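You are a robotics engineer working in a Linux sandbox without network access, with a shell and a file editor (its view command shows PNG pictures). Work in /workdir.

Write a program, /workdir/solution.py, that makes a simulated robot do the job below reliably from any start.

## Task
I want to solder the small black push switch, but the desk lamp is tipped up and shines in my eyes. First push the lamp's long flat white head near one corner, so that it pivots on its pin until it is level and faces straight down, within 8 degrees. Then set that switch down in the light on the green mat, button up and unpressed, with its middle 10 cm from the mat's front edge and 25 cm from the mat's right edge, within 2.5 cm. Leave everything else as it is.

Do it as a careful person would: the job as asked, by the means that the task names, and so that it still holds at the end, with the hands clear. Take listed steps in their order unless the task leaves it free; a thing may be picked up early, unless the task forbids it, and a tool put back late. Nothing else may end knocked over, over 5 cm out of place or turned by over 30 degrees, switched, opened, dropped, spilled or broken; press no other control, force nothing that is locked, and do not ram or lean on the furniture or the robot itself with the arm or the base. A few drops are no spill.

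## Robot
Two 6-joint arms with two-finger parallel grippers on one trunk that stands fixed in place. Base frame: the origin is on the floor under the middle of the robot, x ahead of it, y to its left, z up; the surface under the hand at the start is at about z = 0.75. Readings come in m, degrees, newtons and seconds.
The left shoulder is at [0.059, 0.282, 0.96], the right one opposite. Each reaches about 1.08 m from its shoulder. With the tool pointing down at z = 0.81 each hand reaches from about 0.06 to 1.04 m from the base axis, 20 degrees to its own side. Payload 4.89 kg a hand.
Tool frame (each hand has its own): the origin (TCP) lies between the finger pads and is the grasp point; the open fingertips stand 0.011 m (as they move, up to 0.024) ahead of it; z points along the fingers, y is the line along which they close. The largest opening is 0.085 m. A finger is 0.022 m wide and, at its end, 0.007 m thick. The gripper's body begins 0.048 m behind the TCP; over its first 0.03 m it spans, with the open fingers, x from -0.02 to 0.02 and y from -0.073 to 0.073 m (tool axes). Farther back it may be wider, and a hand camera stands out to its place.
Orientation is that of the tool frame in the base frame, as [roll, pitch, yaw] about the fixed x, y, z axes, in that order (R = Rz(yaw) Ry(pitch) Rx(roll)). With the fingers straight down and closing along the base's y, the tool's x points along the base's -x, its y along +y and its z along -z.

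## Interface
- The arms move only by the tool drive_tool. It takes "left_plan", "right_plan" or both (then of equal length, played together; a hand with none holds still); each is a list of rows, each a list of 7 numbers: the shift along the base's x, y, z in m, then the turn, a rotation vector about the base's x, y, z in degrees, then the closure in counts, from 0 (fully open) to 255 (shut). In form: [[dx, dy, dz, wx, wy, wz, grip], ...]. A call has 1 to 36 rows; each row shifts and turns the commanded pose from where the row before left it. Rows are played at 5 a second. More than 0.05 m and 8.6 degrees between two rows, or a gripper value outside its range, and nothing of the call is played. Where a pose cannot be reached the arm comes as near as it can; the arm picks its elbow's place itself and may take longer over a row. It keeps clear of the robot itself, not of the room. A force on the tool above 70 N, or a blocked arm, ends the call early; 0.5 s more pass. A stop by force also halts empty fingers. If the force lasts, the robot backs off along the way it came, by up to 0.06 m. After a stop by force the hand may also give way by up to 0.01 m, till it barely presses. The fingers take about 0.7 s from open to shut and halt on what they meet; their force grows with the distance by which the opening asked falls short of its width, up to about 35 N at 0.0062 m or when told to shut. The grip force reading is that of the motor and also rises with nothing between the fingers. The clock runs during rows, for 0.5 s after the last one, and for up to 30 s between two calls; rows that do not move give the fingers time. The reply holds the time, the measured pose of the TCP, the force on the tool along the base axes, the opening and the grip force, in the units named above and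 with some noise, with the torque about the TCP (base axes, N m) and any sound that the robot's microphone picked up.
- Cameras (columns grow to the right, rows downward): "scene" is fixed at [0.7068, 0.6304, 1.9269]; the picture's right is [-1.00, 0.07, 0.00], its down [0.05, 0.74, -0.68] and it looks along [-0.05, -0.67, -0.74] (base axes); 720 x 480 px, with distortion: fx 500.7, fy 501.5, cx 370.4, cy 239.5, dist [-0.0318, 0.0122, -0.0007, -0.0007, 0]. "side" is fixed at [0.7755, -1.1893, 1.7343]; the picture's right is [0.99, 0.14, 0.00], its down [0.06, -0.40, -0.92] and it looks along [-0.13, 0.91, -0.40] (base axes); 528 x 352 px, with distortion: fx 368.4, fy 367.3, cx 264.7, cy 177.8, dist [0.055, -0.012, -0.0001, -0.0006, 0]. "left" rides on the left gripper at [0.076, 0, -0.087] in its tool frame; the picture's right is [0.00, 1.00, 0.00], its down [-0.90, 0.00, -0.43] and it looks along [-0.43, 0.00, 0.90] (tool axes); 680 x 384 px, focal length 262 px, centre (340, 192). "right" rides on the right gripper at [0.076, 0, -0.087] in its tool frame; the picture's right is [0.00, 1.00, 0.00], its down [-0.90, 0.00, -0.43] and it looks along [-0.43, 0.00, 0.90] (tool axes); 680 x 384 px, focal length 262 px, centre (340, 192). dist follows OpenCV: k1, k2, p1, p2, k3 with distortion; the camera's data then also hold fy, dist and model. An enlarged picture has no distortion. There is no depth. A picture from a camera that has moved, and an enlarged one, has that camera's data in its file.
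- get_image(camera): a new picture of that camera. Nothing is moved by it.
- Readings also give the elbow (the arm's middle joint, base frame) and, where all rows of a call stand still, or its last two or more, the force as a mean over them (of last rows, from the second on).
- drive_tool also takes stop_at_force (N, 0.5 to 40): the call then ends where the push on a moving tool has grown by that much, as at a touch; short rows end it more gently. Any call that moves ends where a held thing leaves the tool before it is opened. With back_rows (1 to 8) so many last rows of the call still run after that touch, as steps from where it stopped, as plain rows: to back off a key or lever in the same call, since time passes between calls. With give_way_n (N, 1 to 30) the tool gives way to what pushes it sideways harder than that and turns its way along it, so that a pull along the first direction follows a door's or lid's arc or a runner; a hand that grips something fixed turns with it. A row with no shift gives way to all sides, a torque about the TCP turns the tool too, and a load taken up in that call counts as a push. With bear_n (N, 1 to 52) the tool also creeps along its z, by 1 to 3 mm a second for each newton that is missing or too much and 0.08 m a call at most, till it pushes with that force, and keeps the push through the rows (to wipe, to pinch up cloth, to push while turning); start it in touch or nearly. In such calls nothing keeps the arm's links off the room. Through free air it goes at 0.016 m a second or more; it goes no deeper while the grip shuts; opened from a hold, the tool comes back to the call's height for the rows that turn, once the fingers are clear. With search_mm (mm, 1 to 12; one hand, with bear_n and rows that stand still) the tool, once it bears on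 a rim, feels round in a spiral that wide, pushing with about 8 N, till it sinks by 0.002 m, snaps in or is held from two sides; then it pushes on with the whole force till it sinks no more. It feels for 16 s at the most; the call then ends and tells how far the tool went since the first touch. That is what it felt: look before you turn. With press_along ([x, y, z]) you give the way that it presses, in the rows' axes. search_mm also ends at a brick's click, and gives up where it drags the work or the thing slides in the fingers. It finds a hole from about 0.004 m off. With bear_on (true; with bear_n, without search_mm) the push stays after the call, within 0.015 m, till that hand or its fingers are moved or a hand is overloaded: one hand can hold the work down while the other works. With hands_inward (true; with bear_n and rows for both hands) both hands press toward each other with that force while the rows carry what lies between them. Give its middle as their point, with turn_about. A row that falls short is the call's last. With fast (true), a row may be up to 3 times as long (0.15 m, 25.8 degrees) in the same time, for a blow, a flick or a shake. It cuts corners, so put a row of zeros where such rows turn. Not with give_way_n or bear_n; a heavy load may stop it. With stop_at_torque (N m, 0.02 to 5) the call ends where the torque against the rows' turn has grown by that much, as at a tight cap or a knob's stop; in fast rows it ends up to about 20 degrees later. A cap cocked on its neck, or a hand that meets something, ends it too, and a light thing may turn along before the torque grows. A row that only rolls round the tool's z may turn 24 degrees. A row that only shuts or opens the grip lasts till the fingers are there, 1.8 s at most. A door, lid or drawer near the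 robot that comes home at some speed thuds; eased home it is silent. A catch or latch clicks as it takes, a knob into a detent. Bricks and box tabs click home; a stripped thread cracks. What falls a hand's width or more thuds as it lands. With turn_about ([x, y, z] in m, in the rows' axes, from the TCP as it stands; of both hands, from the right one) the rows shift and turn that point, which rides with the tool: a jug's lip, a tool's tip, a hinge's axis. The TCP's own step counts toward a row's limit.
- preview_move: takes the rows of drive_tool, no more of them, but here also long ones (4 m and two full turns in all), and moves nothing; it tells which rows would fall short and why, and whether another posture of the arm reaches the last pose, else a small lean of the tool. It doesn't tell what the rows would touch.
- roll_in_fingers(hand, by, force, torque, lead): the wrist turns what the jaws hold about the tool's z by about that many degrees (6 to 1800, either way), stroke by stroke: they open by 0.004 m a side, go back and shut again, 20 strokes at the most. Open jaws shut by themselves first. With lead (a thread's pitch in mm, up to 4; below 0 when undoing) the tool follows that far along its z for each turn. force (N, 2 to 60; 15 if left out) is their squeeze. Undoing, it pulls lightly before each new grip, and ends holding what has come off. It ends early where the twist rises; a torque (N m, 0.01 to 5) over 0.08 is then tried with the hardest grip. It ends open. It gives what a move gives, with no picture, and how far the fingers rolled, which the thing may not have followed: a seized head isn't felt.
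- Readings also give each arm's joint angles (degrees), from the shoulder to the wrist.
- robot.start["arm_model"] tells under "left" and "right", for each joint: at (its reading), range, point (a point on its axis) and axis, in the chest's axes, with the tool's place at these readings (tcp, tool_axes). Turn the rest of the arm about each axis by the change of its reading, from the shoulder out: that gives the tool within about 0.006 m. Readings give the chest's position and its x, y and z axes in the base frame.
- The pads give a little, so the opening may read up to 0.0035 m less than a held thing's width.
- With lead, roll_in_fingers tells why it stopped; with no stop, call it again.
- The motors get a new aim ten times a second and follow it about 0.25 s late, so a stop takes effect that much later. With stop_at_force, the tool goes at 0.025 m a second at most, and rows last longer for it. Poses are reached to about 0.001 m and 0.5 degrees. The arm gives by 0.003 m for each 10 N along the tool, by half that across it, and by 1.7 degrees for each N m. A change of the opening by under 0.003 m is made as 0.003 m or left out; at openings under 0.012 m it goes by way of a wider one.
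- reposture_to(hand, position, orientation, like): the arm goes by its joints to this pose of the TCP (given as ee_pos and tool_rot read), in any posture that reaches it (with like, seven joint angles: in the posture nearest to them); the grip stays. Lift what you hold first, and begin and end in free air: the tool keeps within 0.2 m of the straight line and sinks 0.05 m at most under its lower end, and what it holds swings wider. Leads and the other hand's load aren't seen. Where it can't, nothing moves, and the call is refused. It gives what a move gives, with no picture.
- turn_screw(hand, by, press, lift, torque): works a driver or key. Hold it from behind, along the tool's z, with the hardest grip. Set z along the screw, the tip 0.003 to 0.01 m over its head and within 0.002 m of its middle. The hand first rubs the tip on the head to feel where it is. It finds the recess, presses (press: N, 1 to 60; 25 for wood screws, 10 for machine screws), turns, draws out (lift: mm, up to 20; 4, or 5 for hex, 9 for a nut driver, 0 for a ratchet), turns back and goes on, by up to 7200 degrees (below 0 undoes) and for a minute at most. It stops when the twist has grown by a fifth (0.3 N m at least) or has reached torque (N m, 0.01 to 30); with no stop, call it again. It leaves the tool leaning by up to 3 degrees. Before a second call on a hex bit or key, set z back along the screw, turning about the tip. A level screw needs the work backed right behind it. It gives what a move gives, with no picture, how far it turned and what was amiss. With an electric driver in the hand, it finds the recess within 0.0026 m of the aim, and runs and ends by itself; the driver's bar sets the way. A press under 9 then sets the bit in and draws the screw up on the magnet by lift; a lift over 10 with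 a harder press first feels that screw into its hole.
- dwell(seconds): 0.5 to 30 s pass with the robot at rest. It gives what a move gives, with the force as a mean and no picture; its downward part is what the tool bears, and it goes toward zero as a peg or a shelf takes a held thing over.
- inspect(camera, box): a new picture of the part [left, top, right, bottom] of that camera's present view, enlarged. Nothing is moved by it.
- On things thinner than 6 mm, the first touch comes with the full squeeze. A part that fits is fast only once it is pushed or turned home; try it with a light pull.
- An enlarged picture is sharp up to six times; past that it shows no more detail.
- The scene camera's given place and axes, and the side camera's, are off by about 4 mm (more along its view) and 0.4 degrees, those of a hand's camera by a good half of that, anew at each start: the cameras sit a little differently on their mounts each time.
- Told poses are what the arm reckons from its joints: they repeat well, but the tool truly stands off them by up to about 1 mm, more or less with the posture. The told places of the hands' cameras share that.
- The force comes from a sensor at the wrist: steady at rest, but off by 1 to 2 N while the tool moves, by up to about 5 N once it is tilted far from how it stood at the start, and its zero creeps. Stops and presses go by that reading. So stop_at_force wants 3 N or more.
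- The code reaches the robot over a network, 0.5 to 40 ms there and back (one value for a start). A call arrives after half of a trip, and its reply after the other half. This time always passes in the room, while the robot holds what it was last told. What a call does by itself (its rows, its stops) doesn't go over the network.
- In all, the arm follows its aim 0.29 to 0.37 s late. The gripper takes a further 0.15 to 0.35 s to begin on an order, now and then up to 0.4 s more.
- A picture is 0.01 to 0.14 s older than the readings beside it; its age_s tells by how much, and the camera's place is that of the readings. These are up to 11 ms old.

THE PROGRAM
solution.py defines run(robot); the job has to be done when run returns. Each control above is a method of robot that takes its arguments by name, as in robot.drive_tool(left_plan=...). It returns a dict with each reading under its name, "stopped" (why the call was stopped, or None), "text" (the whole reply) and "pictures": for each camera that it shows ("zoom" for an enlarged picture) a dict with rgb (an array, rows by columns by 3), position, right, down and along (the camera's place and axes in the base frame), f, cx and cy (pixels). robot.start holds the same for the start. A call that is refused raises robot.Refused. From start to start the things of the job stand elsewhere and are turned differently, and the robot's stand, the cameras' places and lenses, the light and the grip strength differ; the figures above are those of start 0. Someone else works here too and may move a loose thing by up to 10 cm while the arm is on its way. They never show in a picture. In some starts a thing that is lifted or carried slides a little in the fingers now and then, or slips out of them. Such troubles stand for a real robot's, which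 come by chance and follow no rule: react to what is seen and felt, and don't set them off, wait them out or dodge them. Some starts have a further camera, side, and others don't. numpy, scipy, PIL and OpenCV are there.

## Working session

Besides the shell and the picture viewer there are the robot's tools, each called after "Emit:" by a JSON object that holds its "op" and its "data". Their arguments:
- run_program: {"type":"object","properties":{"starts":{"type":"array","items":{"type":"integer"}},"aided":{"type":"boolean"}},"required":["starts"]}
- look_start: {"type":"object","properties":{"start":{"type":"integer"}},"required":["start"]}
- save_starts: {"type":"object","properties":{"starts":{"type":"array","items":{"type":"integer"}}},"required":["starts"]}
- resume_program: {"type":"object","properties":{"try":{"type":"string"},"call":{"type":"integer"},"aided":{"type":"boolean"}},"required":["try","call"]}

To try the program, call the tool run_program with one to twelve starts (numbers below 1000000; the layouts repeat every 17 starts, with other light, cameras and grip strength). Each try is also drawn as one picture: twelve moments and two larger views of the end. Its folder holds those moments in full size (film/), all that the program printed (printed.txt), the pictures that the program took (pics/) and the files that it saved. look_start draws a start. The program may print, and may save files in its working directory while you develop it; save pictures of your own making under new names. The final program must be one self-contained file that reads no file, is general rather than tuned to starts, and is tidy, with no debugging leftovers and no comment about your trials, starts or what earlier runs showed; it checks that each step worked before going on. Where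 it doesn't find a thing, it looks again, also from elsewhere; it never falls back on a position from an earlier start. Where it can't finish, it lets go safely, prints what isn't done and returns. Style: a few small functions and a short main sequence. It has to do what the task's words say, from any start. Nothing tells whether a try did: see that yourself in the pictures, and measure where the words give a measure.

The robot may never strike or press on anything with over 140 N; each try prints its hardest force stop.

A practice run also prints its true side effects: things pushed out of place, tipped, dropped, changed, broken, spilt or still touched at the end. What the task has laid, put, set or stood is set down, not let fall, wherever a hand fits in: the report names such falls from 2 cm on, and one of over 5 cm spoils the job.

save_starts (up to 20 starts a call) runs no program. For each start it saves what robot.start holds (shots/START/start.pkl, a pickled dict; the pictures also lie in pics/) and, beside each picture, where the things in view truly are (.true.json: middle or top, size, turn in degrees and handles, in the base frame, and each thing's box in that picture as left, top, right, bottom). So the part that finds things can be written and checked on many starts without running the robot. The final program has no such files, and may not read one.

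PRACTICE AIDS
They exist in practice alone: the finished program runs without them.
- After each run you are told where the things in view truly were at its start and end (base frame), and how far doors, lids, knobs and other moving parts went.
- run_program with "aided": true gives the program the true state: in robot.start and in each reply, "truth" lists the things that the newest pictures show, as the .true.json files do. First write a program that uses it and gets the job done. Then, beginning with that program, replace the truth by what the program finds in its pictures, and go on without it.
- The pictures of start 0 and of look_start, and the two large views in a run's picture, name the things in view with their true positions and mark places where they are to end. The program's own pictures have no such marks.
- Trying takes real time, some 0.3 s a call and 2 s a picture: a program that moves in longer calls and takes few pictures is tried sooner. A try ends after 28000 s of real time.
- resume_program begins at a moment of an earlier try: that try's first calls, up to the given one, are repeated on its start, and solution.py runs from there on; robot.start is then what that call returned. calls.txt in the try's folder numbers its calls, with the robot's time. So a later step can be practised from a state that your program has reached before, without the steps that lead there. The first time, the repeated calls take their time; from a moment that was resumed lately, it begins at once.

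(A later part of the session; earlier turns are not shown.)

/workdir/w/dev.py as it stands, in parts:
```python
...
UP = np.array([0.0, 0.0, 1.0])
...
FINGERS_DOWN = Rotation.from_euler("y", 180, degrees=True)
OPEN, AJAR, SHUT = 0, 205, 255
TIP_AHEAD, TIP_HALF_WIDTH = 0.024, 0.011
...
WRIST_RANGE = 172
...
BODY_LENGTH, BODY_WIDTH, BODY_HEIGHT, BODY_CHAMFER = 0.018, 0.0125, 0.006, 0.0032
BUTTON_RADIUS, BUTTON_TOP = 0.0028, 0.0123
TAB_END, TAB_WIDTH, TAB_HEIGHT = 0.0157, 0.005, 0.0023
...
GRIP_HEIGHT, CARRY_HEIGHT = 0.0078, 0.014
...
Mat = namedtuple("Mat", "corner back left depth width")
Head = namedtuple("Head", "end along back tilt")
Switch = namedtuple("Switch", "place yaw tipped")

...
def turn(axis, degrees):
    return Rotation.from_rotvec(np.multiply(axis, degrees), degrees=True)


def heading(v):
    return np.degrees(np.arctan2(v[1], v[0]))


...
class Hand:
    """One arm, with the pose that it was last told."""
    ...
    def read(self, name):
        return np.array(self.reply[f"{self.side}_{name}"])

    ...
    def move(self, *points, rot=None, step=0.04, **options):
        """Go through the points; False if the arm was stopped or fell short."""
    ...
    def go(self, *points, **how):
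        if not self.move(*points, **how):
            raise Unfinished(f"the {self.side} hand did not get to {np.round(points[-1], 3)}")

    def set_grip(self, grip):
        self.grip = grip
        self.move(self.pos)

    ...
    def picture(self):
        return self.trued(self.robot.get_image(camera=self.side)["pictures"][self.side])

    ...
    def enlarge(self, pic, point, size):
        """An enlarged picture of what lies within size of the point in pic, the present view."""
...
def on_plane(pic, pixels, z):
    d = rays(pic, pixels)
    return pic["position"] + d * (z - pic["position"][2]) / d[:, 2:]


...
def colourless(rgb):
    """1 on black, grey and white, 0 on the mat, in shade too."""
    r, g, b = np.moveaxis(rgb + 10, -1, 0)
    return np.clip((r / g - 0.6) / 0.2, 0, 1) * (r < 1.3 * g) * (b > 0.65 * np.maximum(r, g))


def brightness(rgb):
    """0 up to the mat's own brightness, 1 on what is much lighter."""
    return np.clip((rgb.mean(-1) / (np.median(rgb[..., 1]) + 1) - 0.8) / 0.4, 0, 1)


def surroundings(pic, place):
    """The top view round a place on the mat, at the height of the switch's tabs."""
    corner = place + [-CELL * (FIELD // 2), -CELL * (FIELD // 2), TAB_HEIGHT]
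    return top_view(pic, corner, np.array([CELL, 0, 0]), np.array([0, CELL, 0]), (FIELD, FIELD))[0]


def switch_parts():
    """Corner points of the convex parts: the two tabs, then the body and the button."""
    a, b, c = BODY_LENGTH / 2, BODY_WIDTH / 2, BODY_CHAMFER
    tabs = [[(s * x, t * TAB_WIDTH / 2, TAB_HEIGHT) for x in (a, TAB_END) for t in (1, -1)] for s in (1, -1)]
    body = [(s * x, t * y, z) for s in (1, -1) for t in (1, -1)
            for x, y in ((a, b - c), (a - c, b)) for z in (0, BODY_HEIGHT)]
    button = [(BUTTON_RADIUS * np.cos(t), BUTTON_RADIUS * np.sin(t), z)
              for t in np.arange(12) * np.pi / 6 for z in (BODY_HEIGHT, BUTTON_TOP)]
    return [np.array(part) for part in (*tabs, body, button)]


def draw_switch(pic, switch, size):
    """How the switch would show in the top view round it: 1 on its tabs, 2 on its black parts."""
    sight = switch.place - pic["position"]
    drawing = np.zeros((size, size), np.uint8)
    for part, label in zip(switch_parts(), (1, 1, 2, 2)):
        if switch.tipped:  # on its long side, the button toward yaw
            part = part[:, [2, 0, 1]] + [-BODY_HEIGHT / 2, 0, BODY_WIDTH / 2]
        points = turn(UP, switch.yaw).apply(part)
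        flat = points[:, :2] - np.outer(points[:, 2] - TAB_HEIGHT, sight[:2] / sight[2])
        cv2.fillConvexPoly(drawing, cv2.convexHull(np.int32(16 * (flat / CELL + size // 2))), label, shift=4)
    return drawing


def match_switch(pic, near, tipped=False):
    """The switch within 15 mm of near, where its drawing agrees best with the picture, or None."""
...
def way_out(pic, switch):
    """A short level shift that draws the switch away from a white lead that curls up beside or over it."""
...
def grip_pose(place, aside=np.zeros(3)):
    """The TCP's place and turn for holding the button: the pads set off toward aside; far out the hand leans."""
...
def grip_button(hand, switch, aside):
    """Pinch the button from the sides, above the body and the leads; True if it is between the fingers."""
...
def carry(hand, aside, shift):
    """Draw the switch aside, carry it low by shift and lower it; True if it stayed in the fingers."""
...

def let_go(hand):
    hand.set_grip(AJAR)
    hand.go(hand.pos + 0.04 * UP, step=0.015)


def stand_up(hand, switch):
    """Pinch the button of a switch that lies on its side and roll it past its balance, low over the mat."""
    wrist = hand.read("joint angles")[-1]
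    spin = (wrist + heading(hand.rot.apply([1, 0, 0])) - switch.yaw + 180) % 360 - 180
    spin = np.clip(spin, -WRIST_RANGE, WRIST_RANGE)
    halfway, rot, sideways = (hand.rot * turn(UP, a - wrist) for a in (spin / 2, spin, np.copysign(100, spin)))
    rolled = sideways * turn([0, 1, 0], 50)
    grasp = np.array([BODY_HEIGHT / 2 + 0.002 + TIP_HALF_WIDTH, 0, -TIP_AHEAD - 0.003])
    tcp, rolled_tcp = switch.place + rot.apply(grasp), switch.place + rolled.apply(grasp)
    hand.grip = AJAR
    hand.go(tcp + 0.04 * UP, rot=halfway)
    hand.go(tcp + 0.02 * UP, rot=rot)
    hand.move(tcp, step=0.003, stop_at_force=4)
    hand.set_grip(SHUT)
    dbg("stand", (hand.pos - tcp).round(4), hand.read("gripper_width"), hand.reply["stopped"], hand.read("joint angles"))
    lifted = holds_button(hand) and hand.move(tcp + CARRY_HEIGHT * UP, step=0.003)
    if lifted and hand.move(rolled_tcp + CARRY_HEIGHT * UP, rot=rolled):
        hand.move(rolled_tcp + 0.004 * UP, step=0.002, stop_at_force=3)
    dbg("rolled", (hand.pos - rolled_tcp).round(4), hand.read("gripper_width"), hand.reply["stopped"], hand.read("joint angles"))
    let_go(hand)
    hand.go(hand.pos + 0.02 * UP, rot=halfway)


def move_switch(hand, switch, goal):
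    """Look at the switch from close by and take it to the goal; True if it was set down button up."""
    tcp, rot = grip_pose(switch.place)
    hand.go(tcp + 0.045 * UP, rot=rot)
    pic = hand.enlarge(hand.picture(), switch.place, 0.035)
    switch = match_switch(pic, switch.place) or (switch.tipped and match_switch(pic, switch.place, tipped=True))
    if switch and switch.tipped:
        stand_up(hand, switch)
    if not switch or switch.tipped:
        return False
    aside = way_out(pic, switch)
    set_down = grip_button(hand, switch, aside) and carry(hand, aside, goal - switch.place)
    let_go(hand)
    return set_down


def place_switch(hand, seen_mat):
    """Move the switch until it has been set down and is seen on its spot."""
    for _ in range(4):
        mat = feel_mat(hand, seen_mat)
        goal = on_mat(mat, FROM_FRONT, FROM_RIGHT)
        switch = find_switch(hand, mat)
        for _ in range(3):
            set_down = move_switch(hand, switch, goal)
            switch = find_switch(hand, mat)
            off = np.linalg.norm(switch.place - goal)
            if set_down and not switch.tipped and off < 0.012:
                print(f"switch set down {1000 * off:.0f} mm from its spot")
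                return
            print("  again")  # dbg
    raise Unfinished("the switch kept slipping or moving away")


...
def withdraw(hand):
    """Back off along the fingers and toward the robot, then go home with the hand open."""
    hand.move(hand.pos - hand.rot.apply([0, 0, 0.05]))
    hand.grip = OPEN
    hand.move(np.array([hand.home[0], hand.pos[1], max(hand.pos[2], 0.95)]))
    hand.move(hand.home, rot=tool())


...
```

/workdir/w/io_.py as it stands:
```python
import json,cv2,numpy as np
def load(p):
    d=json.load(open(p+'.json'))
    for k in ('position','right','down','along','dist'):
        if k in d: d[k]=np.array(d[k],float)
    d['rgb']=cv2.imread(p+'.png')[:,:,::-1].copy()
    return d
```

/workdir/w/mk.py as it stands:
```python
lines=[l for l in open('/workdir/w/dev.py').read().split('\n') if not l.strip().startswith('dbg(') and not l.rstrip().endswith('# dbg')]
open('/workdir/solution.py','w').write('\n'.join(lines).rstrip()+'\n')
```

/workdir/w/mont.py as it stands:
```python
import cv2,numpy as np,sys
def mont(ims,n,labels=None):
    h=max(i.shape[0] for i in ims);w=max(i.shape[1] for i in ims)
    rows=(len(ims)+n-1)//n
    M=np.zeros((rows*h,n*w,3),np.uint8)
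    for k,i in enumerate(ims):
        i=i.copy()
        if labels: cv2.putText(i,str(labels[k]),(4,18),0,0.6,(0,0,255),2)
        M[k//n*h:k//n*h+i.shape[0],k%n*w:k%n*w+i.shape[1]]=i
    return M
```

```bash
cd /workdir && cp w/dev.py w/dev_v1.py && cp solution.py w/final_v1.py && python3 - <<'E'
s=open('w/dev.py').read()
s=s.replace('''Switch = namedtuple("Switch", "place yaw tipped")''','''Switch = namedtuple("Switch", "place yaw roll")''')
s=s.replace('''def switch_parts():
    """Corner points of the convex parts: the two tabs, then the body and the button."""
    a, b, c = BODY_LENGTH / 2, BODY_WIDTH / 2, BODY_CHAMFER
    tabs = [[(s * x, t * TAB_WIDTH / 2, TAB_HEIGHT) for x in (a, TAB_END) for t in (1, -1)] for s in (1, -1)]
    body = [(s * x, t * y, z) for s in (1, -1) for t in (1, -1)
            for x, y in ((a, b - c), (a - c, b)) for z in (0, BODY_HEIGHT)]
    button = [(BUTTON_RADIUS * np.cos(t), BUTTON_RADIUS * np.sin(t), z)
              for t in np.arange(12) * np.pi / 6 for z in (BODY_HEIGHT, BUTTON_TOP)]
    return [np.array(part) for part in (*tabs, body, button)]
''','''def switch_parts(roll):
    """Corner points of the two tabs, the body and the button, rolled about the long axis y toward x."""
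    a, b, c = BODY_LENGTH / 2, BODY_WIDTH / 2, BODY_CHAMFER
    tabs = [[(s * TAB_WIDTH / 2, t * y, TAB_HEIGHT) for y in (a, TAB_END) for s in (1, -1)] for t in (1, -1)]
    body = [(s * x, t * y, z) for s in (1, -1) for t in (1, -1)
            for x, y in ((b - c, a), (b, a - c)) for z in (0, BODY_HEIGHT)]
    button = [(BUTTON_RADIUS * np.cos(t), BUTTON_RADIUS * np.sin(t), z)
              for t in np.arange(12) * np.pi / 6 for z in (BODY_HEIGHT, BUTTON_TOP)]
    parts = [turn([0, 1, 0], roll).apply(part - BODY_HEIGHT / 2 * UP) for part in (*tabs, body, button)]
    return [part - parts[2][:, 2].min() * UP for part in parts]
''')
s=s.replace('''    for part, label in zip(switch_parts(), (1, 1, 2, 2)):
        if switch.tipped:  # on its long side, the button toward yaw
            part = part[:, [2, 0, 1]] + [-BODY_HEIGHT / 2, 0, BODY_WIDTH / 2]
''','''    for part, label in zip(switch_parts(switch.roll), (1, 1, 2, 2)):
''')
open('w/dev.py','w').write(s)
E
cat > w/rolls.py <<'E'
import sys,glob,pickle,time
sys.path.insert(0,'w')
import numpy as np,cv2
cv2.setNumThreads(1)
import dev
from dev import *
from io_ import load
dev.dbg=lambda *a:None
def score(pic,near,roll,step=6):
    rgb,size,found=surroundings(pic,near),131,[]
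    plain=colourless(rgb)
    if roll: plain[rgb[...,1]<0.32*np.median(rgb[...,1])]=1
    plain=cv2.medianBlur(np.float32(plain),5)
    shown=np.float32(np.dstack([plain,plain*brightness(rgb)]))
    if plain[60:-60,60:-60].mean()<0.02: return 0,0,(0,0)
    for yaw in range(0,360 if roll else 180,4):
        drawing=draw_switch(pic,Switch(near,yaw,roll),size)
        grown = cv2.dilate(drawing, cv2.getStructuringElement(cv2.MORPH_ELLIPSE, (17, 17)))
        tabs, black, rim = (part / part.sum() for part in (drawing == 1, drawing == 2, (grown > 0) & (drawing == 0)))
        weights = np.float32(np.dstack([0.6 * black + 0.2 * tabs - 0.7 * rim, 0.2 * tabs - 0.5 * black]))
        _, sc, _, at = cv2.minMaxLoc(cv2.matchTemplate(shown, weights, cv2.TM_CCORR))
        found.append((sc,yaw,at))
    return max(found)
if __name__=='__main__':
    k=int(sys.argv[1]); out={}
    fs=[f for r in sys.argv[2:] for f in sorted(glob.glob(f'runs/{r}/pics/*zoom.png'))]
    for f in fs[k::2]:
        p=load(f[:-4]); h,w=p['rgb'].shape[:2]
        near=on_plane(p,[w/2,h/2],0.753)[0]
        dist=np.linalg.norm(near-p['position'])
        out[f]=(dist,dist*h/p['f'],[score(p,near,r) for r in (0,90,119)])
    pickle.dump(out,open(f'w/rolls{k}.pkl','wb'))
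E
time (python3 w/rolls.py 0 '037*' '038*' '032*' '025_start313' '03[356]*' & python3 w/rolls.py 1 '037*' '038*' '032*' '025_start313' '03[356]*'; wait)
```

```text
real	6m6.887s
user	11m41.223s
sys	0m6.390s
```

```bash
cd /workdir && python3 - <<'E'
import pickle,numpy as np
d={**pickle.load(open('w/rolls0.pkl','rb')),**pickle.load(open('w/rolls1.pkl','rb'))}
print(len(d))
up=[]
for f in sorted(d):
    dist,fov,s=d[f]
    sc=[x[0] for x in s]
    if max(sc)<0.42: continue
    if sc[0]>0.55 and sc[0]>max(sc[1:])+0.03: up.append((dist,fov,*sc)); continue
    print(f[5:-9].replace('/pics',''),round(dist,2),round(fov,3),np.round(sc,2),[x[1] for x in s])
up=np.array(up)
for name,m in (('close',up[:,0]<0.22),('far',up[:,0]>=0.22)):
    u=up[m]; print(name,len(u),np.percentile(u[:,2],[0,5,50]).round(2),np.percentile(u[:,2]-u[:,3:].max(1),[0,5,50]).round(2))
E
```

```text
711
025_start313/041 0.18 0.069 [0.83 0.66 0.8 ] [72, 72, 72]
025_start313/046 0.14 0.04 [0.64 0.57 0.66] [76, 80, 76]
025_start313/057 0.33 0.08 [0.33 0.69 0.47] [92, 84, 84]
025_start313/063 0.36 0.089 [0.37 0.67 0.56] [92, 84, 84]
025_start313/065 0.36 0.089 [0.44 0.41 0.39] [156, 224, 24]
025_start313/069 0.32 0.077 [0.33 0.69 0.53] [80, 84, 264]
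025_start313/076 0.33 0.081 [0.39 0.6  0.64] [84, 84, 84]
032_start24/052 0.18 0.069 [0.79 0.64 0.78] [72, 68, 72]
032_start24/057 0.14 0.039 [0.61 0.58 0.63] [72, 64, 72]
032_start24/085 0.18 0.069 [0.27 0.53 0.56] [112, 120, 112]
032_start24/088 0.18 0.069 [0.28 0.54 0.48] [112, 116, 112]
032_start24/115 0.29 0.079 [0.33 0.64 0.53] [152, 152, 152]
032_start24/120 0.3 0.074 [0.33 0.5  0.75] [152, 152, 152]
032_start24/121 0.36 0.088 [0.43 0.41 0.39] [152, 224, 20]
032_start24/139 0.29 0.078 [0.33 0.64 0.54] [152, 152, 152]
032_start24/143 0.18 0.069 [0.32 0.55 0.55] [152, 152, 152]
032_start24/154 0.29 0.078 [0.36 0.66 0.63] [156, 156, 156]
032_start24/160 0.31 0.075 [0.38 0.65 0.77] [156, 156, 156]
032_start24/179 0.29 0.078 [0.37 0.65 0.63] [156, 156, 156]
032_start24/182 0.18 0.069 [0.37 0.66 0.66] [156, 156, 156]
032_start24/200 0.18 0.069 [0.74 0.58 0.72] [100, 100, 100]
032_start24/205 0.15 0.039 [0.45 0.36 0.45] [104, 100, 104]
032_start3/049 0.35 0.085 [0.77 0.8  0.81] [160, 344, 340]
032_start3/052 0.18 0.069 [0.79 0.68 0.78] [160, 348, 340]
032_start3/057 0.15 0.039 [0.49 0.51 0.49] [164, 20, 20]
032_start3/077 0.36 0.087 [0.78 0.83 0.83] [160, 340, 340]
032_start3/080 0.18 0.069 [0.81 0.7  0.81] [160, 340, 340]
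032_start3/085 0.15 0.04 [0.51 0.52 0.51] [152, 156, 336]
032_start3/096 0.33 0.081 [0.83 0.76 0.87] [152, 336, 332]
032_start3/099 0.18 0.069 [0.77 0.62 0.74] [152, 340, 336]
032_start3/103 0.15 0.04 [0.63 0.59 0.63] [152, 152, 332]
032_start3/114 0.3 0.074 [0.83 0.68 0.81] [144, 328, 324]
032_start3/117 0.18 0.069 [0.8  0.65 0.77] [144, 324, 324]
032_start3/134 0.29 0.071 [0.83 0.69 0.81] [144, 332, 324]
032_start3/152 0.29 0.072 [0.84 0.69 0.81] [144, 324, 324]
032_start3/175 0.29 0.071 [0.83 0.69 0.81] [152, 328, 332]
032_start3/178 0.18 0.069 [0.67 0.52 0.64] [152, 332, 336]
032_start3/183 0.15 0.039 [0.49 0.42 0.49] [152, 156, 332]
032_start310/039 0.35 0.085 [0.78 0.8  0.83] [160, 340, 340]
032_start310/042 0.18 0.071 [0.83 0.68 0.81] [160, 348, 340]
032_start310/047 0.15 0.041 [0.65 0.61 0.65] [160, 160, 340]
032_start311/038 0.35 0.086 [0.79 0.8  0.83] [160, 344, 340]
032_start311/046 0.15 0.04 [0.58 0.52 0.56] [160, 160, 340]
032_start315/060 0.34 0.083 [0.75 0.63 0.77] [56, 56, 56]
032_start315/063 0.18 0.07 [0.8  0.66 0.82] [56, 56, 56]
032_start315/068 0.15 0.041 [0.57 0.53 0.58] [56, 44, 56]
032_start315/095 0.18 0.07 [0.75 0.58 0.73] [92, 92, 92]
032_start315/111 0.18 0.07 [0.78 0.61 0.77] [92, 92, 92]
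032_start316/084 0.18 0.07 [0.34 0.7  0.45] [92, 92, 92]
032_start316/087 0.18 0.07 [0.34 0.69 0.44] [92, 92, 92]
032_start316/112 0.34 0.084 [0.33 0.69 0.59] [68, 248, 248]
032_start316/122 0.32 0.078 [0.36 0.64 0.67] [68, 248, 248]
032_start316/130 0.35 0.085 [0.32 0.56 0.41] [68, 248, 248]
032_start316/137 0.34 0.084 [0.33 0.67 0.57] [56, 248, 248]
032_start316/141 0.18 0.07 [0.38 0.67 0.7 ] [68, 248, 248]
032_start316/156 0.34 0.083 [0.82 0.71 0.81] [112, 296, 292]
032_start317/049 0.35 0.085 [0.78 0.8  0.83] [160, 340, 340]
032_start317/052 0.18 0.07 [0.82 0.68 0.81] [160, 348, 340]
032_start317/057 0.15 0.041 [0.61 0.58 0.6 ] [160, 160, 340]
032_start317/085 0.18 0.07 [0.33 0.64 0.47] [96, 104, 108]
032_start317/088 0.18 0.07 [0.32 0.64 0.47] [116, 104, 108]
032_start317/112 0.35 0.084 [0.36 0.67 0.52] [84, 248, 248]
032_start317/118 0.39 0.094 [0.37 0.59 0.49] [80, 248, 260]
032_start317/119 0.37 0.09 [0.48 0.41 0.39] [156, 224, 24]
032_start317/126 0.32 0.079 [0.38 0.67 0.66] [68, 248, 248]
032_start317/131 0.35 0.086 [0.32 0.52 0.39] [48, 248, 248]
032_start317/137 0.34 0.084 [0.37 0.7  0.52] [84, 248, 252]
032_start317/140 0.18 0.07 [0.37 0.66 0.64] [68, 248, 248]
032_start317/155 0.34 0.084 [0.81 0.68 0.78] [108, 288, 288]
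032_start6/038 0.33 0.082 [0.72 0.81 0.79] [172, 352, 352]
032_start6/041 0.18 0.069 [0.84 0.69 0.86] [172, 172, 352]
032_start6/046 0.14 0.039 [0.48 0.46 0.48] [172, 348, 356]
032_start6/074 0.18 0.069 [0.34 0.64 0.48] [120, 112, 112]
032_start6/077 0.18 0.069 [0.33 0.63 0.47] [120, 108, 112]
032_start6/101 0.33 0.081 [0.31 0.63 0.61] [172, 352, 172]
032_start6/109 0.36 0.087 [0.43 0.41 0.39] [156, 224, 20]
032_start6/110 0.37 0.089 [0.28 0.62 0.57] [164, 352, 344]
032_start6/114 0.32 0.078 [0.33 0.5  0.39] [168, 352, 156]
032_start6/120 0.33 0.08 [0.3  0.6  0.53] [172, 352, 172]
032_start6/126 0.33 0.081 [0.31 0.62 0.61] [172, 352, 172]
032_start6/130 0.18 0.069 [0.35 0.55 0.4 ] [172, 352, 352]
032_start6/146 0.33 0.08 [0.82 0.68 0.79] [120, 300, 300]
032_start7/047 0.14 0.04 [0.7  0.59 0.69] [76, 252, 76]
032_start7/075 0.18 0.069 [0.36 0.73 0.54] [116, 116, 112]
032_start7/078 0.18 0.069 [0.34 0.71 0.52] [116, 116, 112]
032_start7/101 0.34 0.082 [0.37 0.63 0.67] [12, 192, 192]
032_start7/107 0.37 0.091 [0.38 0.61 0.68] [12, 192, 192]
032_start7/114 0.31 0.076 [0.39 0.65 0.71] [12, 192, 192]
032_start7/120 0.34 0.084 [0.38 0.64 0.63] [12, 192, 192]
032_start7/126 0.33 0.082 [0.37 0.62 0.65] [12, 192, 192]
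032_start7/130 0.18 0.069 [0.41 0.68 0.75] [12, 192, 192]
032_start7/144 0.33 0.082 [0.83 0.7  0.84] [40, 40, 40]
032_start7/147 0.18 0.069 [0.83 0.7  0.86] [40, 40, 40]
032_start7/151 0.15 0.04 [0.55 0.55 0.56] [36, 44, 36]
035_start313/077 0.35 0.085 [0.27 0.59 0.55] [12, 8, 188]
035_start313/078 0.35 0.085 [0.27 0.6  0.56] [12, 8, 188]
035_start313/083 0.36 0.089 [0.46 0.41 0.39] [156, 224, 20]
035_start313/090 0.32 0.079 [0.31 0.64 0.61] [8, 8, 188]
035_start313/091 0.32 0.079 [0.3  0.63 0.62] [8, 8, 188]
035_start313/096 0.35 0.086 [0.3  0.46 0.36] [8, 8, 200]
035_start313/103 0.35 0.085 [0.27 0.6  0.56] [12, 8, 188]
035_start313/106 0.18 0.069 [0.33 0.68 0.6 ] [8, 8, 188]
035_start313/123 0.34 0.083 [0.77 0.7  0.81] [112, 296, 292]
035_start313/139 0.34 0.084 [0.79 0.72 0.83] [116, 296, 296]
035_start313/157 0.33 0.08 [0.8  0.7  0.81] [116, 300, 296]
035_start313/167 0.33 0.08 [0.79 0.69 0.81] [116, 300, 296]
036_start313/077 0.35 0.085 [0.29 0.61 0.57] [28, 24, 204]
036_start313/083 0.36 0.089 [0.46 0.41 0.39] [156, 224, 20]
036_start313/084 0.39 0.095 [0.28 0.6  0.52] [28, 24, 204]
036_start313/090 0.32 0.079 [0.3  0.65 0.66] [20, 24, 204]
036_start313/096 0.35 0.086 [0.31 0.56 0.41] [40, 24, 24]
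036_start313/103 0.35 0.084 [0.29 0.61 0.57] [24, 24, 204]
036_start313/106 0.18 0.069 [0.32 0.7  0.66] [24, 24, 204]
036_start313/120 0.34 0.084 [0.76 0.71 0.84] [36, 36, 36]
036_start313/123 0.17 0.069 [0.82 0.71 0.88] [36, 36, 36]
036_start313/128 0.14 0.039 [0.75 0.75 0.76] [36, 36, 36]
037_start510/038 0.34 0.082 [0.79 0.77 0.83] [172, 352, 352]
037_start510/041 0.18 0.07 [0.82 0.64 0.8 ] [172, 352, 352]
037_start511/053 0.18 0.07 [0.78 0.66 0.77] [56, 236, 56]
037_start512/074 0.18 0.07 [0.83 0.68 0.8 ] [80, 80, 80]
037_start512/079 0.15 0.041 [0.6  0.53 0.62] [80, 80, 80]
037_start513/049 0.35 0.085 [0.78 0.79 0.83] [160, 340, 340]
037_start513/052 0.18 0.069 [0.84 0.68 0.82] [160, 348, 340]
037_start513/057 0.14 0.04 [0.7  0.64 0.69] [160, 348, 340]
037_start514/038 0.35 0.086 [0.77 0.8  0.81] [160, 344, 340]
037_start514/041 0.18 0.07 [0.8  0.67 0.8 ] [160, 348, 340]
037_start514/046 0.14 0.04 [0.64 0.58 0.64] [160, 348, 340]
037_start514/058 0.29 0.077 [0.76 0.62 0.75] [152, 336, 328]
037_start514/062 0.18 0.07 [0.77 0.63 0.77] [148, 332, 332]
037_start514/072 0.31 0.076 [0.8  0.71 0.84] [152, 332, 332]
037_start514/075 0.18 0.07 [0.79 0.64 0.77] [152, 332, 332]
037_start514/080 0.15 0.04 [0.45 0.37 0.46] [148, 328, 328]
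037_start515/059 0.35 0.085 [0.79 0.8  0.82] [160, 340, 340]
037_start515/062 0.18 0.07 [0.8  0.68 0.8 ] [160, 344, 340]
037_start515/067 0.15 0.04 [0.64 0.59 0.65] [160, 348, 340]
037_start516/038 0.33 0.082 [0.68 0.81 0.79] [172, 352, 352]
037_start516/041 0.18 0.07 [0.79 0.68 0.85] [172, 172, 352]
037_start516/046 0.15 0.041 [0.36 0.46 0.48] [4, 148, 148]
037_start517/041 0.18 0.07 [0.8  0.65 0.8 ] [72, 72, 72]
037_start517/046 0.14 0.04 [0.66 0.59 0.68] [72, 80, 76]
037_start518/037 0.34 0.083 [0.81 0.77 0.83] [16, 16, 16]
037_start518/040 0.18 0.07 [0.83 0.69 0.84] [16, 196, 16]
037_start519/049 0.34 0.082 [0.71 0.62 0.75] [56, 56, 56]
037_start519/052 0.18 0.069 [0.77 0.65 0.78] [56, 236, 56]
037_start519/057 0.15 0.04 [0.42 0.48 0.44] [48, 228, 56]
037_start520/041 0.18 0.07 [0.77 0.66 0.77] [80, 80, 80]
037_start520/046 0.14 0.04 [0.67 0.6  0.67] [80, 260, 80]
037_start520/065 0.36 0.088 [0.42 0.41 0.39] [152, 224, 24]
037_start520/066 0.34 0.083 [0.42 0.54 0.71] [80, 260, 260]
037_start520/071 0.3 0.083 [0.3  0.54 0.57] [80, 260, 260]
037_start520/077 0.32 0.09 [0.65 0.62 0.75] [80, 260, 260]
037_start520/080 0.18 0.07 [0.31 0.52 0.55] [80, 260, 260]
037_start520/092 0.36 0.088 [0.45 0.41 0.39] [152, 224, 24]
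037_start520/097 0.3 0.082 [0.31 0.55 0.57] [80, 260, 260]
037_start520/103 0.32 0.09 [0.65 0.62 0.75] [80, 260, 260]
037_start520/107 0.18 0.069 [0.3  0.52 0.56] [80, 260, 260]
037_start520/117 0.36 0.088 [0.44 0.42 0.39] [156, 224, 24]
037_start520/120 0.34 0.083 [0.43 0.55 0.71] [80, 260, 260]
037_start520/126 0.3 0.082 [0.31 0.54 0.56] [80, 260, 260]
037_start520/130 0.32 0.09 [0.65 0.61 0.75] [80, 260, 260]
037_start520/143 0.31 0.075 [0.31 0.47 0.64] [80, 260, 260]
037_start520/146 0.34 0.083 [0.42 0.53 0.7 ] [80, 260, 260]
037_start520/147 0.36 0.088 [0.44 0.41 0.39] [156, 224, 24]
037_start520/156 0.3 0.083 [0.31 0.54 0.56] [80, 260, 260]
037_start520/159 0.32 0.09 [0.65 0.62 0.74] [80, 260, 260]
037_start520/163 0.18 0.07 [0.31 0.53 0.57] [80, 260, 260]
037_start520/173 0.36 0.088 [0.45 0.41 0.39] [152, 224, 24]
037_start520/175 0.34 0.083 [0.42 0.53 0.69] [80, 260, 260]
037_start520/179 0.3 0.083 [0.31 0.55 0.57] [80, 260, 260]
037_start520/185 0.32 0.09 [0.65 0.62 0.75] [80, 260, 260]
037_start520/189 0.18 0.07 [0.31 0.53 0.56] [80, 260, 260]
037_start520/194 0.31 0.075 [0.31 0.47 0.62] [80, 260, 260]
037_start520/199 0.36 0.088 [0.44 0.41 0.39] [156, 224, 24]
037_start520/206 0.3 0.083 [0.31 0.54 0.56] [80, 260, 260]
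037_start520/211 0.32 0.09 [0.66 0.62 0.75] [80, 260, 260]
037_start520/214 0.18 0.07 [0.31 0.53 0.56] [80, 260, 260]
037_start520/224 0.34 0.083 [0.43 0.54 0.7 ] [80, 260, 260]
037_start520/225 0.36 0.088 [0.45 0.41 0.39] [152, 224, 24]
037_start520/231 0.3 0.082 [0.31 0.54 0.57] [80, 260, 260]
037_start520/237 0.32 0.091 [0.66 0.62 0.75] [80, 260, 260]
037_start520/248 0.31 0.075 [0.3  0.47 0.63] [80, 260, 260]
037_start520/254 0.34 0.083 [0.42 0.54 0.7 ] [80, 260, 260]
037_start520/255 0.36 0.088 [0.42 0.41 0.39] [156, 224, 24]
037_start520/261 0.3 0.083 [0.31 0.53 0.56] [80, 260, 260]
037_start520/265 0.32 0.09 [0.65 0.62 0.74] [80, 260, 260]
037_start520/269 0.18 0.07 [0.31 0.52 0.56] [80, 260, 260]
037_start520/278 0.34 0.083 [0.42 0.52 0.7 ] [80, 260, 260]
037_start520/280 0.36 0.088 [0.43 0.41 0.39] [156, 224, 24]
037_start520/287 0.3 0.084 [0.31 0.55 0.58] [80, 260, 260]
037_start520/291 0.32 0.091 [0.64 0.62 0.75] [80, 260, 260]
037_start520/294 0.18 0.07 [0.31 0.53 0.57] [80, 260, 260]
037_start520/303 0.34 0.083 [0.42 0.52 0.69] [80, 260, 260]
037_start520/307 0.36 0.089 [0.44 0.41 0.39] [152, 224, 24]
037_start520/312 0.3 0.083 [0.3  0.54 0.56] [80, 260, 260]
037_start520/316 0.32 0.091 [0.65 0.61 0.74] [80, 260, 260]
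037_start520/319 0.18 0.07 [0.31 0.53 0.57] [80, 260, 260]
037_start520/329 0.34 0.083 [0.42 0.53 0.7 ] [80, 260, 260]
037_start520/330 0.36 0.088 [0.45 0.41 0.39] [156, 224, 24]
037_start520/337 0.3 0.084 [0.31 0.54 0.57] [80, 260, 260]
037_start520/341 0.32 0.091 [0.64 0.62 0.75] [80, 260, 260]
037_start520/358 0.34 0.083 [0.42 0.54 0.71] [80, 260, 260]
037_start520/359 0.36 0.088 [0.43 0.41 0.39] [156, 224, 24]
037_start520/366 0.3 0.083 [0.31 0.54 0.56] [80, 260, 260]
037_start520/370 0.32 0.09 [0.65 0.62 0.75] [80, 260, 260]
037_start520/373 0.18 0.069 [0.31 0.53 0.56] [80, 260, 260]
037_start520/383 0.36 0.088 [0.44 0.41 0.39] [152, 224, 24]
037_start520/389 0.3 0.082 [0.31 0.53 0.56] [80, 260, 260]
037_start520/395 0.32 0.09 [0.66 0.62 0.75] [80, 260, 260]
037_start520/398 0.18 0.07 [0.31 0.53 0.56] [80, 260, 260]
037_start520/408 0.36 0.088 [0.44 0.41 0.39] [156, 224, 24]
037_start520/410 0.34 0.083 [0.43 0.54 0.71] [80, 260, 260]
037_start520/413 0.3 0.083 [0.31 0.54 0.56] [80, 260, 260]
037_start520/420 0.32 0.09 [0.65 0.62 0.74] [80, 260, 260]
037_start520/423 0.18 0.07 [0.31 0.53 0.56] [80, 260, 260]
037_start520/433 0.36 0.088 [0.43 0.41 0.39] [156, 224, 24]
037_start520/435 0.34 0.083 [0.44 0.54 0.71] [80, 260, 260]
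037_start520/441 0.3 0.083 [0.3  0.54 0.56] [80, 260, 260]
037_start520/444 0.32 0.091 [0.65 0.62 0.75] [80, 260, 260]
037_start521/037 0.35 0.085 [0.74 0.79 0.79] [160, 340, 340]
037_start521/040 0.18 0.069 [0.72 0.65 0.74] [160, 340, 340]
037_start521/045 0.14 0.039 [0.59 0.58 0.59] [160, 348, 344]
038_start522/049 0.35 0.085 [0.75 0.79 0.83] [160, 340, 340]
038_start522/052 0.18 0.07 [0.82 0.66 0.81] [160, 340, 340]
038_start522/057 0.14 0.04 [0.65 0.58 0.64] [160, 348, 340]
038_start522/067 0.36 0.088 [0.73 0.83 0.84] [156, 336, 336]
038_start522/071 0.18 0.07 [0.83 0.69 0.83] [156, 336, 336]
038_start522/075 0.14 0.04 [0.67 0.59 0.66] [156, 156, 336]
038_start522/086 0.34 0.083 [0.82 0.75 0.87] [156, 336, 336]
038_start522/089 0.18 0.07 [0.64 0.46 0.61] [156, 336, 340]
038_start522/094 0.15 0.04 [0.53 0.43 0.51] [156, 336, 336]
038_start523/038 0.35 0.085 [0.8  0.79 0.84] [160, 340, 340]
038_start523/041 0.18 0.07 [0.85 0.67 0.82] [160, 348, 340]
038_start523/046 0.14 0.04 [0.73 0.61 0.71] [160, 160, 340]
038_start524/060 0.35 0.086 [0.81 0.8  0.83] [160, 344, 340]
038_start524/068 0.15 0.04 [0.74 0.61 0.74] [160, 160, 340]
038_start524/079 0.32 0.077 [0.86 0.72 0.88] [152, 332, 332]
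038_start525/038 0.35 0.085 [0.75 0.8  0.81] [160, 340, 340]
038_start525/041 0.18 0.07 [0.78 0.67 0.79] [160, 344, 340]
038_start525/046 0.14 0.04 [0.61 0.59 0.61] [160, 348, 340]
038_start525/057 0.33 0.081 [0.8  0.75 0.86] [148, 332, 328]
038_start525/060 0.18 0.07 [0.7  0.55 0.68] [148, 336, 332]
038_start525/065 0.15 0.04 [0.5  0.42 0.49] [148, 328, 328]
038_start525/074 0.33 0.08 [0.78 0.76 0.86] [152, 336, 332]
038_start525/078 0.18 0.07 [0.74 0.61 0.73] [152, 340, 336]
038_start525/082 0.15 0.04 [0.45 0.4  0.45] [152, 328, 332]
038_start525/109 0.18 0.07 [0.71 0.58 0.7 ] [152, 332, 332]
038_start525/114 0.15 0.04 [0.62 0.51 0.61] [152, 340, 332]
038_start526/038 0.35 0.086 [0.8  0.8  0.82] [160, 340, 340]
038_start526/041 0.18 0.07 [0.81 0.67 0.8 ] [160, 340, 340]
038_start526/046 0.14 0.041 [0.68 0.62 0.67] [160, 348, 340]
038_start526/057 0.3 0.075 [0.82 0.68 0.81] [152, 332, 332]
038_start526/060 0.18 0.07 [0.79 0.64 0.78] [152, 332, 332]
038_start526/065 0.15 0.04 [0.59 0.52 0.59] [152, 152, 328]
038_start527/038 0.34 0.082 [0.76 0.78 0.81] [172, 352, 352]
038_start527/041 0.18 0.069 [0.77 0.64 0.78] [172, 352, 352]
038_start527/062 0.18 0.069 [0.7  0.6  0.76] [4, 4, 4]
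038_start527/066 0.15 0.04 [0.46 0.48 0.49] [12, 16, 12]
038_start527/078 0.28 0.081 [0.79 0.61 0.77] [8, 8, 12]
038_start528/038 0.34 0.083 [0.78 0.63 0.75] [56, 56, 56]
038_start528/041 0.18 0.07 [0.8  0.66 0.8 ] [56, 236, 56]
038_start528/046 0.15 0.04 [0.4  0.46 0.42] [44, 228, 236]
038_start529/046 0.15 0.04 [0.55 0.48 0.55] [80, 80, 80]
038_start530/050 0.35 0.085 [0.79 0.8  0.83] [160, 344, 340]
038_start530/053 0.18 0.07 [0.83 0.68 0.81] [160, 348, 340]
038_start530/058 0.14 0.04 [0.67 0.59 0.65] [160, 348, 340]
038_start531/054 0.35 0.085 [0.77 0.8  0.81] [160, 340, 340]
038_start531/057 0.18 0.07 [0.74 0.67 0.76] [160, 344, 340]
038_start531/061 0.14 0.04 [0.6  0.6  0.61] [164, 348, 340]
038_start533/038 0.34 0.082 [0.69 0.81 0.79] [172, 352, 352]
038_start533/041 0.18 0.07 [0.82 0.68 0.85] [172, 172, 352]
038_start533/057 0.31 0.076 [0.82 0.72 0.89] [168, 348, 348]
038_start533/060 0.18 0.07 [0.83 0.68 0.82] [168, 348, 348]
038_start533/065 0.15 0.04 [0.57 0.56 0.57] [168, 168, 348]
038_start534/042 0.18 0.07 [0.82 0.66 0.81] [72, 72, 72]
038_start534/047 0.15 0.04 [0.66 0.59 0.68] [76, 80, 76]
close 43 [0.56 0.66 0.81] [0.03 0.03 0.11]
far 56 [0.69 0.79 0.82] [0.03 0.04 0.08]
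```

```bash
cd /workdir && cp w/dev_v1.py w/dev.py && python3 - <<'E'
s=open('w/dev.py').read()
old=s[s.index('def stand_up'):s.index('def place_switch')]
new='''def stand_up(hand, switch):
    """Take a switch that lies on its side by its ends and roll it toward upright, low over the mat."""
    wrist = hand.read("joint angles")[-1]
    spin = (wrist + heading(hand.rot.apply([1, 0, 0])) - switch.yaw + 180) % 360 - 180
    spin = np.clip(spin, -WRIST_RANGE, WRIST_RANGE)
    halfway, rot, sideways = (hand.rot * turn(UP, a - wrist) for a in (spin / 2, spin, np.copysign(100, spin)))
    rolled = sideways * turn([0, 1, 0], 50)
    grasp = np.array([TIP_HALF_WIDTH - 0.007, 0, -TIP_AHEAD - 0.001])
    tcp, rolled_tcp = switch.place + rot.apply(grasp), switch.place + rolled.apply(grasp)
    hand.grip = PAST_ENDS
    hand.go(tcp + 0.04 * UP, rot=halfway)
    hand.go(tcp + 0.02 * UP, rot=rot)
    hand.move(tcp, step=0.003, stop_at_force=4)
    hand.enlarge(hand.picture(), switch.place, 0.035)  # dbg
    hand.set_grip(ON_ENDS)
    hand.enlarge(hand.picture(), switch.place, 0.035)  # dbg
    dbg("stand", (hand.pos - tcp).round(4), hand.read("gripper_width"), hand.read("finger_force"), hand.reply["stopped"], hand.read("joint angles"))
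    if hand.move(tcp + CARRY_HEIGHT * UP, step=0.003) and hand.move(rolled_tcp + CARRY_HEIGHT * UP, rot=rolled):
        hand.move(rolled_tcp + 0.006 * UP, step=0.002, stop_at_force=3)
    dbg("rolled", (hand.pos - rolled_tcp).round(4), hand.read("gripper_width"), hand.reply["stopped"], hand.read("joint angles"))
    hand.enlarge(hand.picture(), switch.place, 0.035)  # dbg
    let_go(hand, PAST_ENDS)
    hand.go(hand.pos + 0.02 * UP, rot=halfway)


def move_switch(hand, seen, goal):
    """Look at the switch from close by and take it to the goal; True if it was set down button up."""
    tcp, rot = grip_pose(seen.place)
    hand.go(tcp + 0.045 * UP, rot=rot)
    pic = hand.enlarge(hand.picture(), seen.place, 0.035)
    switch = match_switch(pic, seen.place) or match_switch(pic, seen.place, tipped=True)
    if switch and switch.tipped and np.linalg.norm(switch.place - seen.place) < 0.01:
        stand_up(hand, switch)
    if not switch or switch.tipped:
        return False
    aside = way_out(pic, switch)
    set_down = grip_button(hand, switch, aside) and carry(hand, aside, goal - switch.place)
    let_go(hand, AJAR)
    return set_down


'''
s=s.replace(old,new)
s=s.replace('''def let_go(hand):
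    hand.set_grip(AJAR)''','''def let_go(hand, grip):
    hand.set_grip(grip)''')
s=s.replace("OPEN, AJAR, SHUT = 0, 205, 255","OPEN, PAST_ENDS, ON_ENDS, AJAR, SHUT = 0, 125, 178, 205, 255")
open('w/dev.py','w').write(s)
E
cat > w/t520_tail.py <<'E'


def dbg(*a):
    if a[0] in ("stand", "rolled", "grip", "carried") or (a[0] == "switch" and a[-1] > 0.47): print(*a)


def run(robot):
    hand = Hand(robot, "right")
    hand.home = np.array([0.513, -0.282, 1.229])
    mat = Mat(np.array([0.544, -0.30, 0.753]), np.array([1., 0, 0]), np.array([0, 1., 0]), 0.45, 0.6)
    try:
        place_switch(hand, mat)
    except Unfinished as e:
        print(e)
    withdraw(hand)
E
cat w/dev.py w/t520_tail.py > solution.py
```

```text
(no output)
```

Emit:
{"op": "resume_program", "data": {"try": "037_start520", "call": 45, "aided": false}}

```text
start 520: the program ran to its end; ended at 290 s after 292 calls; force stops 0; side effects: switch tipped; picture: runs/039_start520/film.png
truly, at the start (base frame, m): lamp head middle [0.811, 0.105, 1.337], turned to -38.0 degrees (shut -40.0, open 40.0); push switch middle [0.798, -0.069, 0.756], turned 171.0 degrees; craft mat top [0.691, 0.0, 0.753], turned -90.0 degrees
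truly, at the end (base frame, m): lamp head middle [0.81, 0.105, 1.337], turned to -2.7 degrees (shut -40.0, open 40.0); push switch middle [0.654, -0.059, 0.76], turned -154.0 degrees; craft mat top [0.691, 0.0, 0.753], turned -90.0 degrees
truly, parts that move: lamp head turns from -40 (shut) to 40 (open) degrees: -38 at the start, -38 to -2.7 on the way, -2.7 at the end; glue gun trigger slides from 0 (shut) to 10 (open) mm: -0 at the start, -0 to -0 on the way, -0 at the end; push switch button slides from 0 (shut) to 2 (open) mm: -0 at the start, -0 to -0 on the way, -0 at the end
switch False [ 0.719  -0.0801  0.7526] 168 0.63
switch True [ 0.7163 -0.0801  0.7526] 260 0.52
stand [0. 0. 0.] 0.0311 18.6 None [ 16.8  46.8   0.   79.5 126.   90.1 -63.2]
rolled [0.    0.    0.006] 0.0311 None [ 32.7  56.7   0.   72.8 122.6 139.9 -80.7]
switch True [ 0.7144 -0.0763  0.7526] 284 0.63
  again
switch True [ 0.7135 -0.0766  0.7526] 284 0.66
stand [0. 0. 0.] 0.0311 18.4 None [ 17.1  46.9   0.   79.3 125.9  90.1 -87. ]
rolled [0.    0.    0.006] 0.0311 None [ 33.1  56.7   0.   72.9 122.6 139.9 -80.9]
switch False [ 0.7102 -0.0686  0.7526] 28 0.83
  again
switch False [ 0.7099 -0.0695  0.7526] 28 0.81
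grip [-0.0002  0.0012 -0.0014] 0.0056 None
carried [ 0.657 -0.053  0.797] 0.0 stopped in row 5 (right hand): the held thing left the tool; the commanded pose is now the measured one
switch False [ 0.7009 -0.0651  0.7526] 28 0.83
  again
switch False [ 0.701  -0.0654  0.7527] 28 0.83
switch False [ 0.6998 -0.0663  0.7527] 28 0.79
grip [-0.0002  0.0004 -0.0008] 0.0056 None
carried [ 0.649 -0.046  0.798] 0.0 stopped in row 5 (right hand): the held thing left the tool; the commanded pose is now the measured one
switch False [ 0.6578 -0.0561  0.7527] 28 0.58
  again
switch True [ 0.6563 -0.0582  0.7527] 300 0.49
stand [0. 0. 0.] 0.0311 19.1 None [ 19.9  42.5   0.   87.9 130.3  90.1 -99.9]
rolled [0.    0.    0.006] 0.0311 None [ 36.8  52.4   0.   82.  127.1 139.8 -80.2]
switch False [ 0.6558 -0.0589  0.7527] 28 0.59
  again
switch True [ 0.6549 -0.0607  0.7527] 296 0.48
switch False [ 0.6561 -0.0588  0.7527] 28 0.58
  again
switch False [ 0.656  -0.0585  0.7525] 28 0.58
switch False [ 0.6564 -0.0582  0.7525] 28 0.58
  again
switch False [ 0.6564 -0.0585  0.7525] 28 0.58
  again
switch False [ 0.6564 -0.0585  0.7525] 28 0.58
  again
switch False [ 0.6564 -0.0585  0.7526] 28 0.58
switch False [ 0.6564 -0.0588  0.7526] 28 0.59
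  again
switch False [ 0.6567 -0.0585  0.7526] 28 0.58
  again
switch False [ 0.6565 -0.0588  0.7526] 28 0.58
  again
the switch kept slipping or moving away
```

```bash
cd /workdir && python3 - <<'E'
import cv2,glob,sys,json,numpy as np
sys.path.insert(0,'w')
from mont import mont
from io_ import load
ims=[];lab=[]
for f in sorted(glob.glob('runs/039_start520/pics/*zoom.png')):
    p=load(f[:-4])
    if p['position'][2]>0.95: continue
    i=cv2.imread(f); 
    h,w=i.shape[:2]
    i=i[:,(w-h)//2:(w+h)//2]
    ims.append(cv2.resize(i,(280,280)));lab.append(f[-12:-9])
print(len(ims))
cv2.imwrite('w/m.png',mont(ims[:30],6,lab))
E
```

```text
27
```

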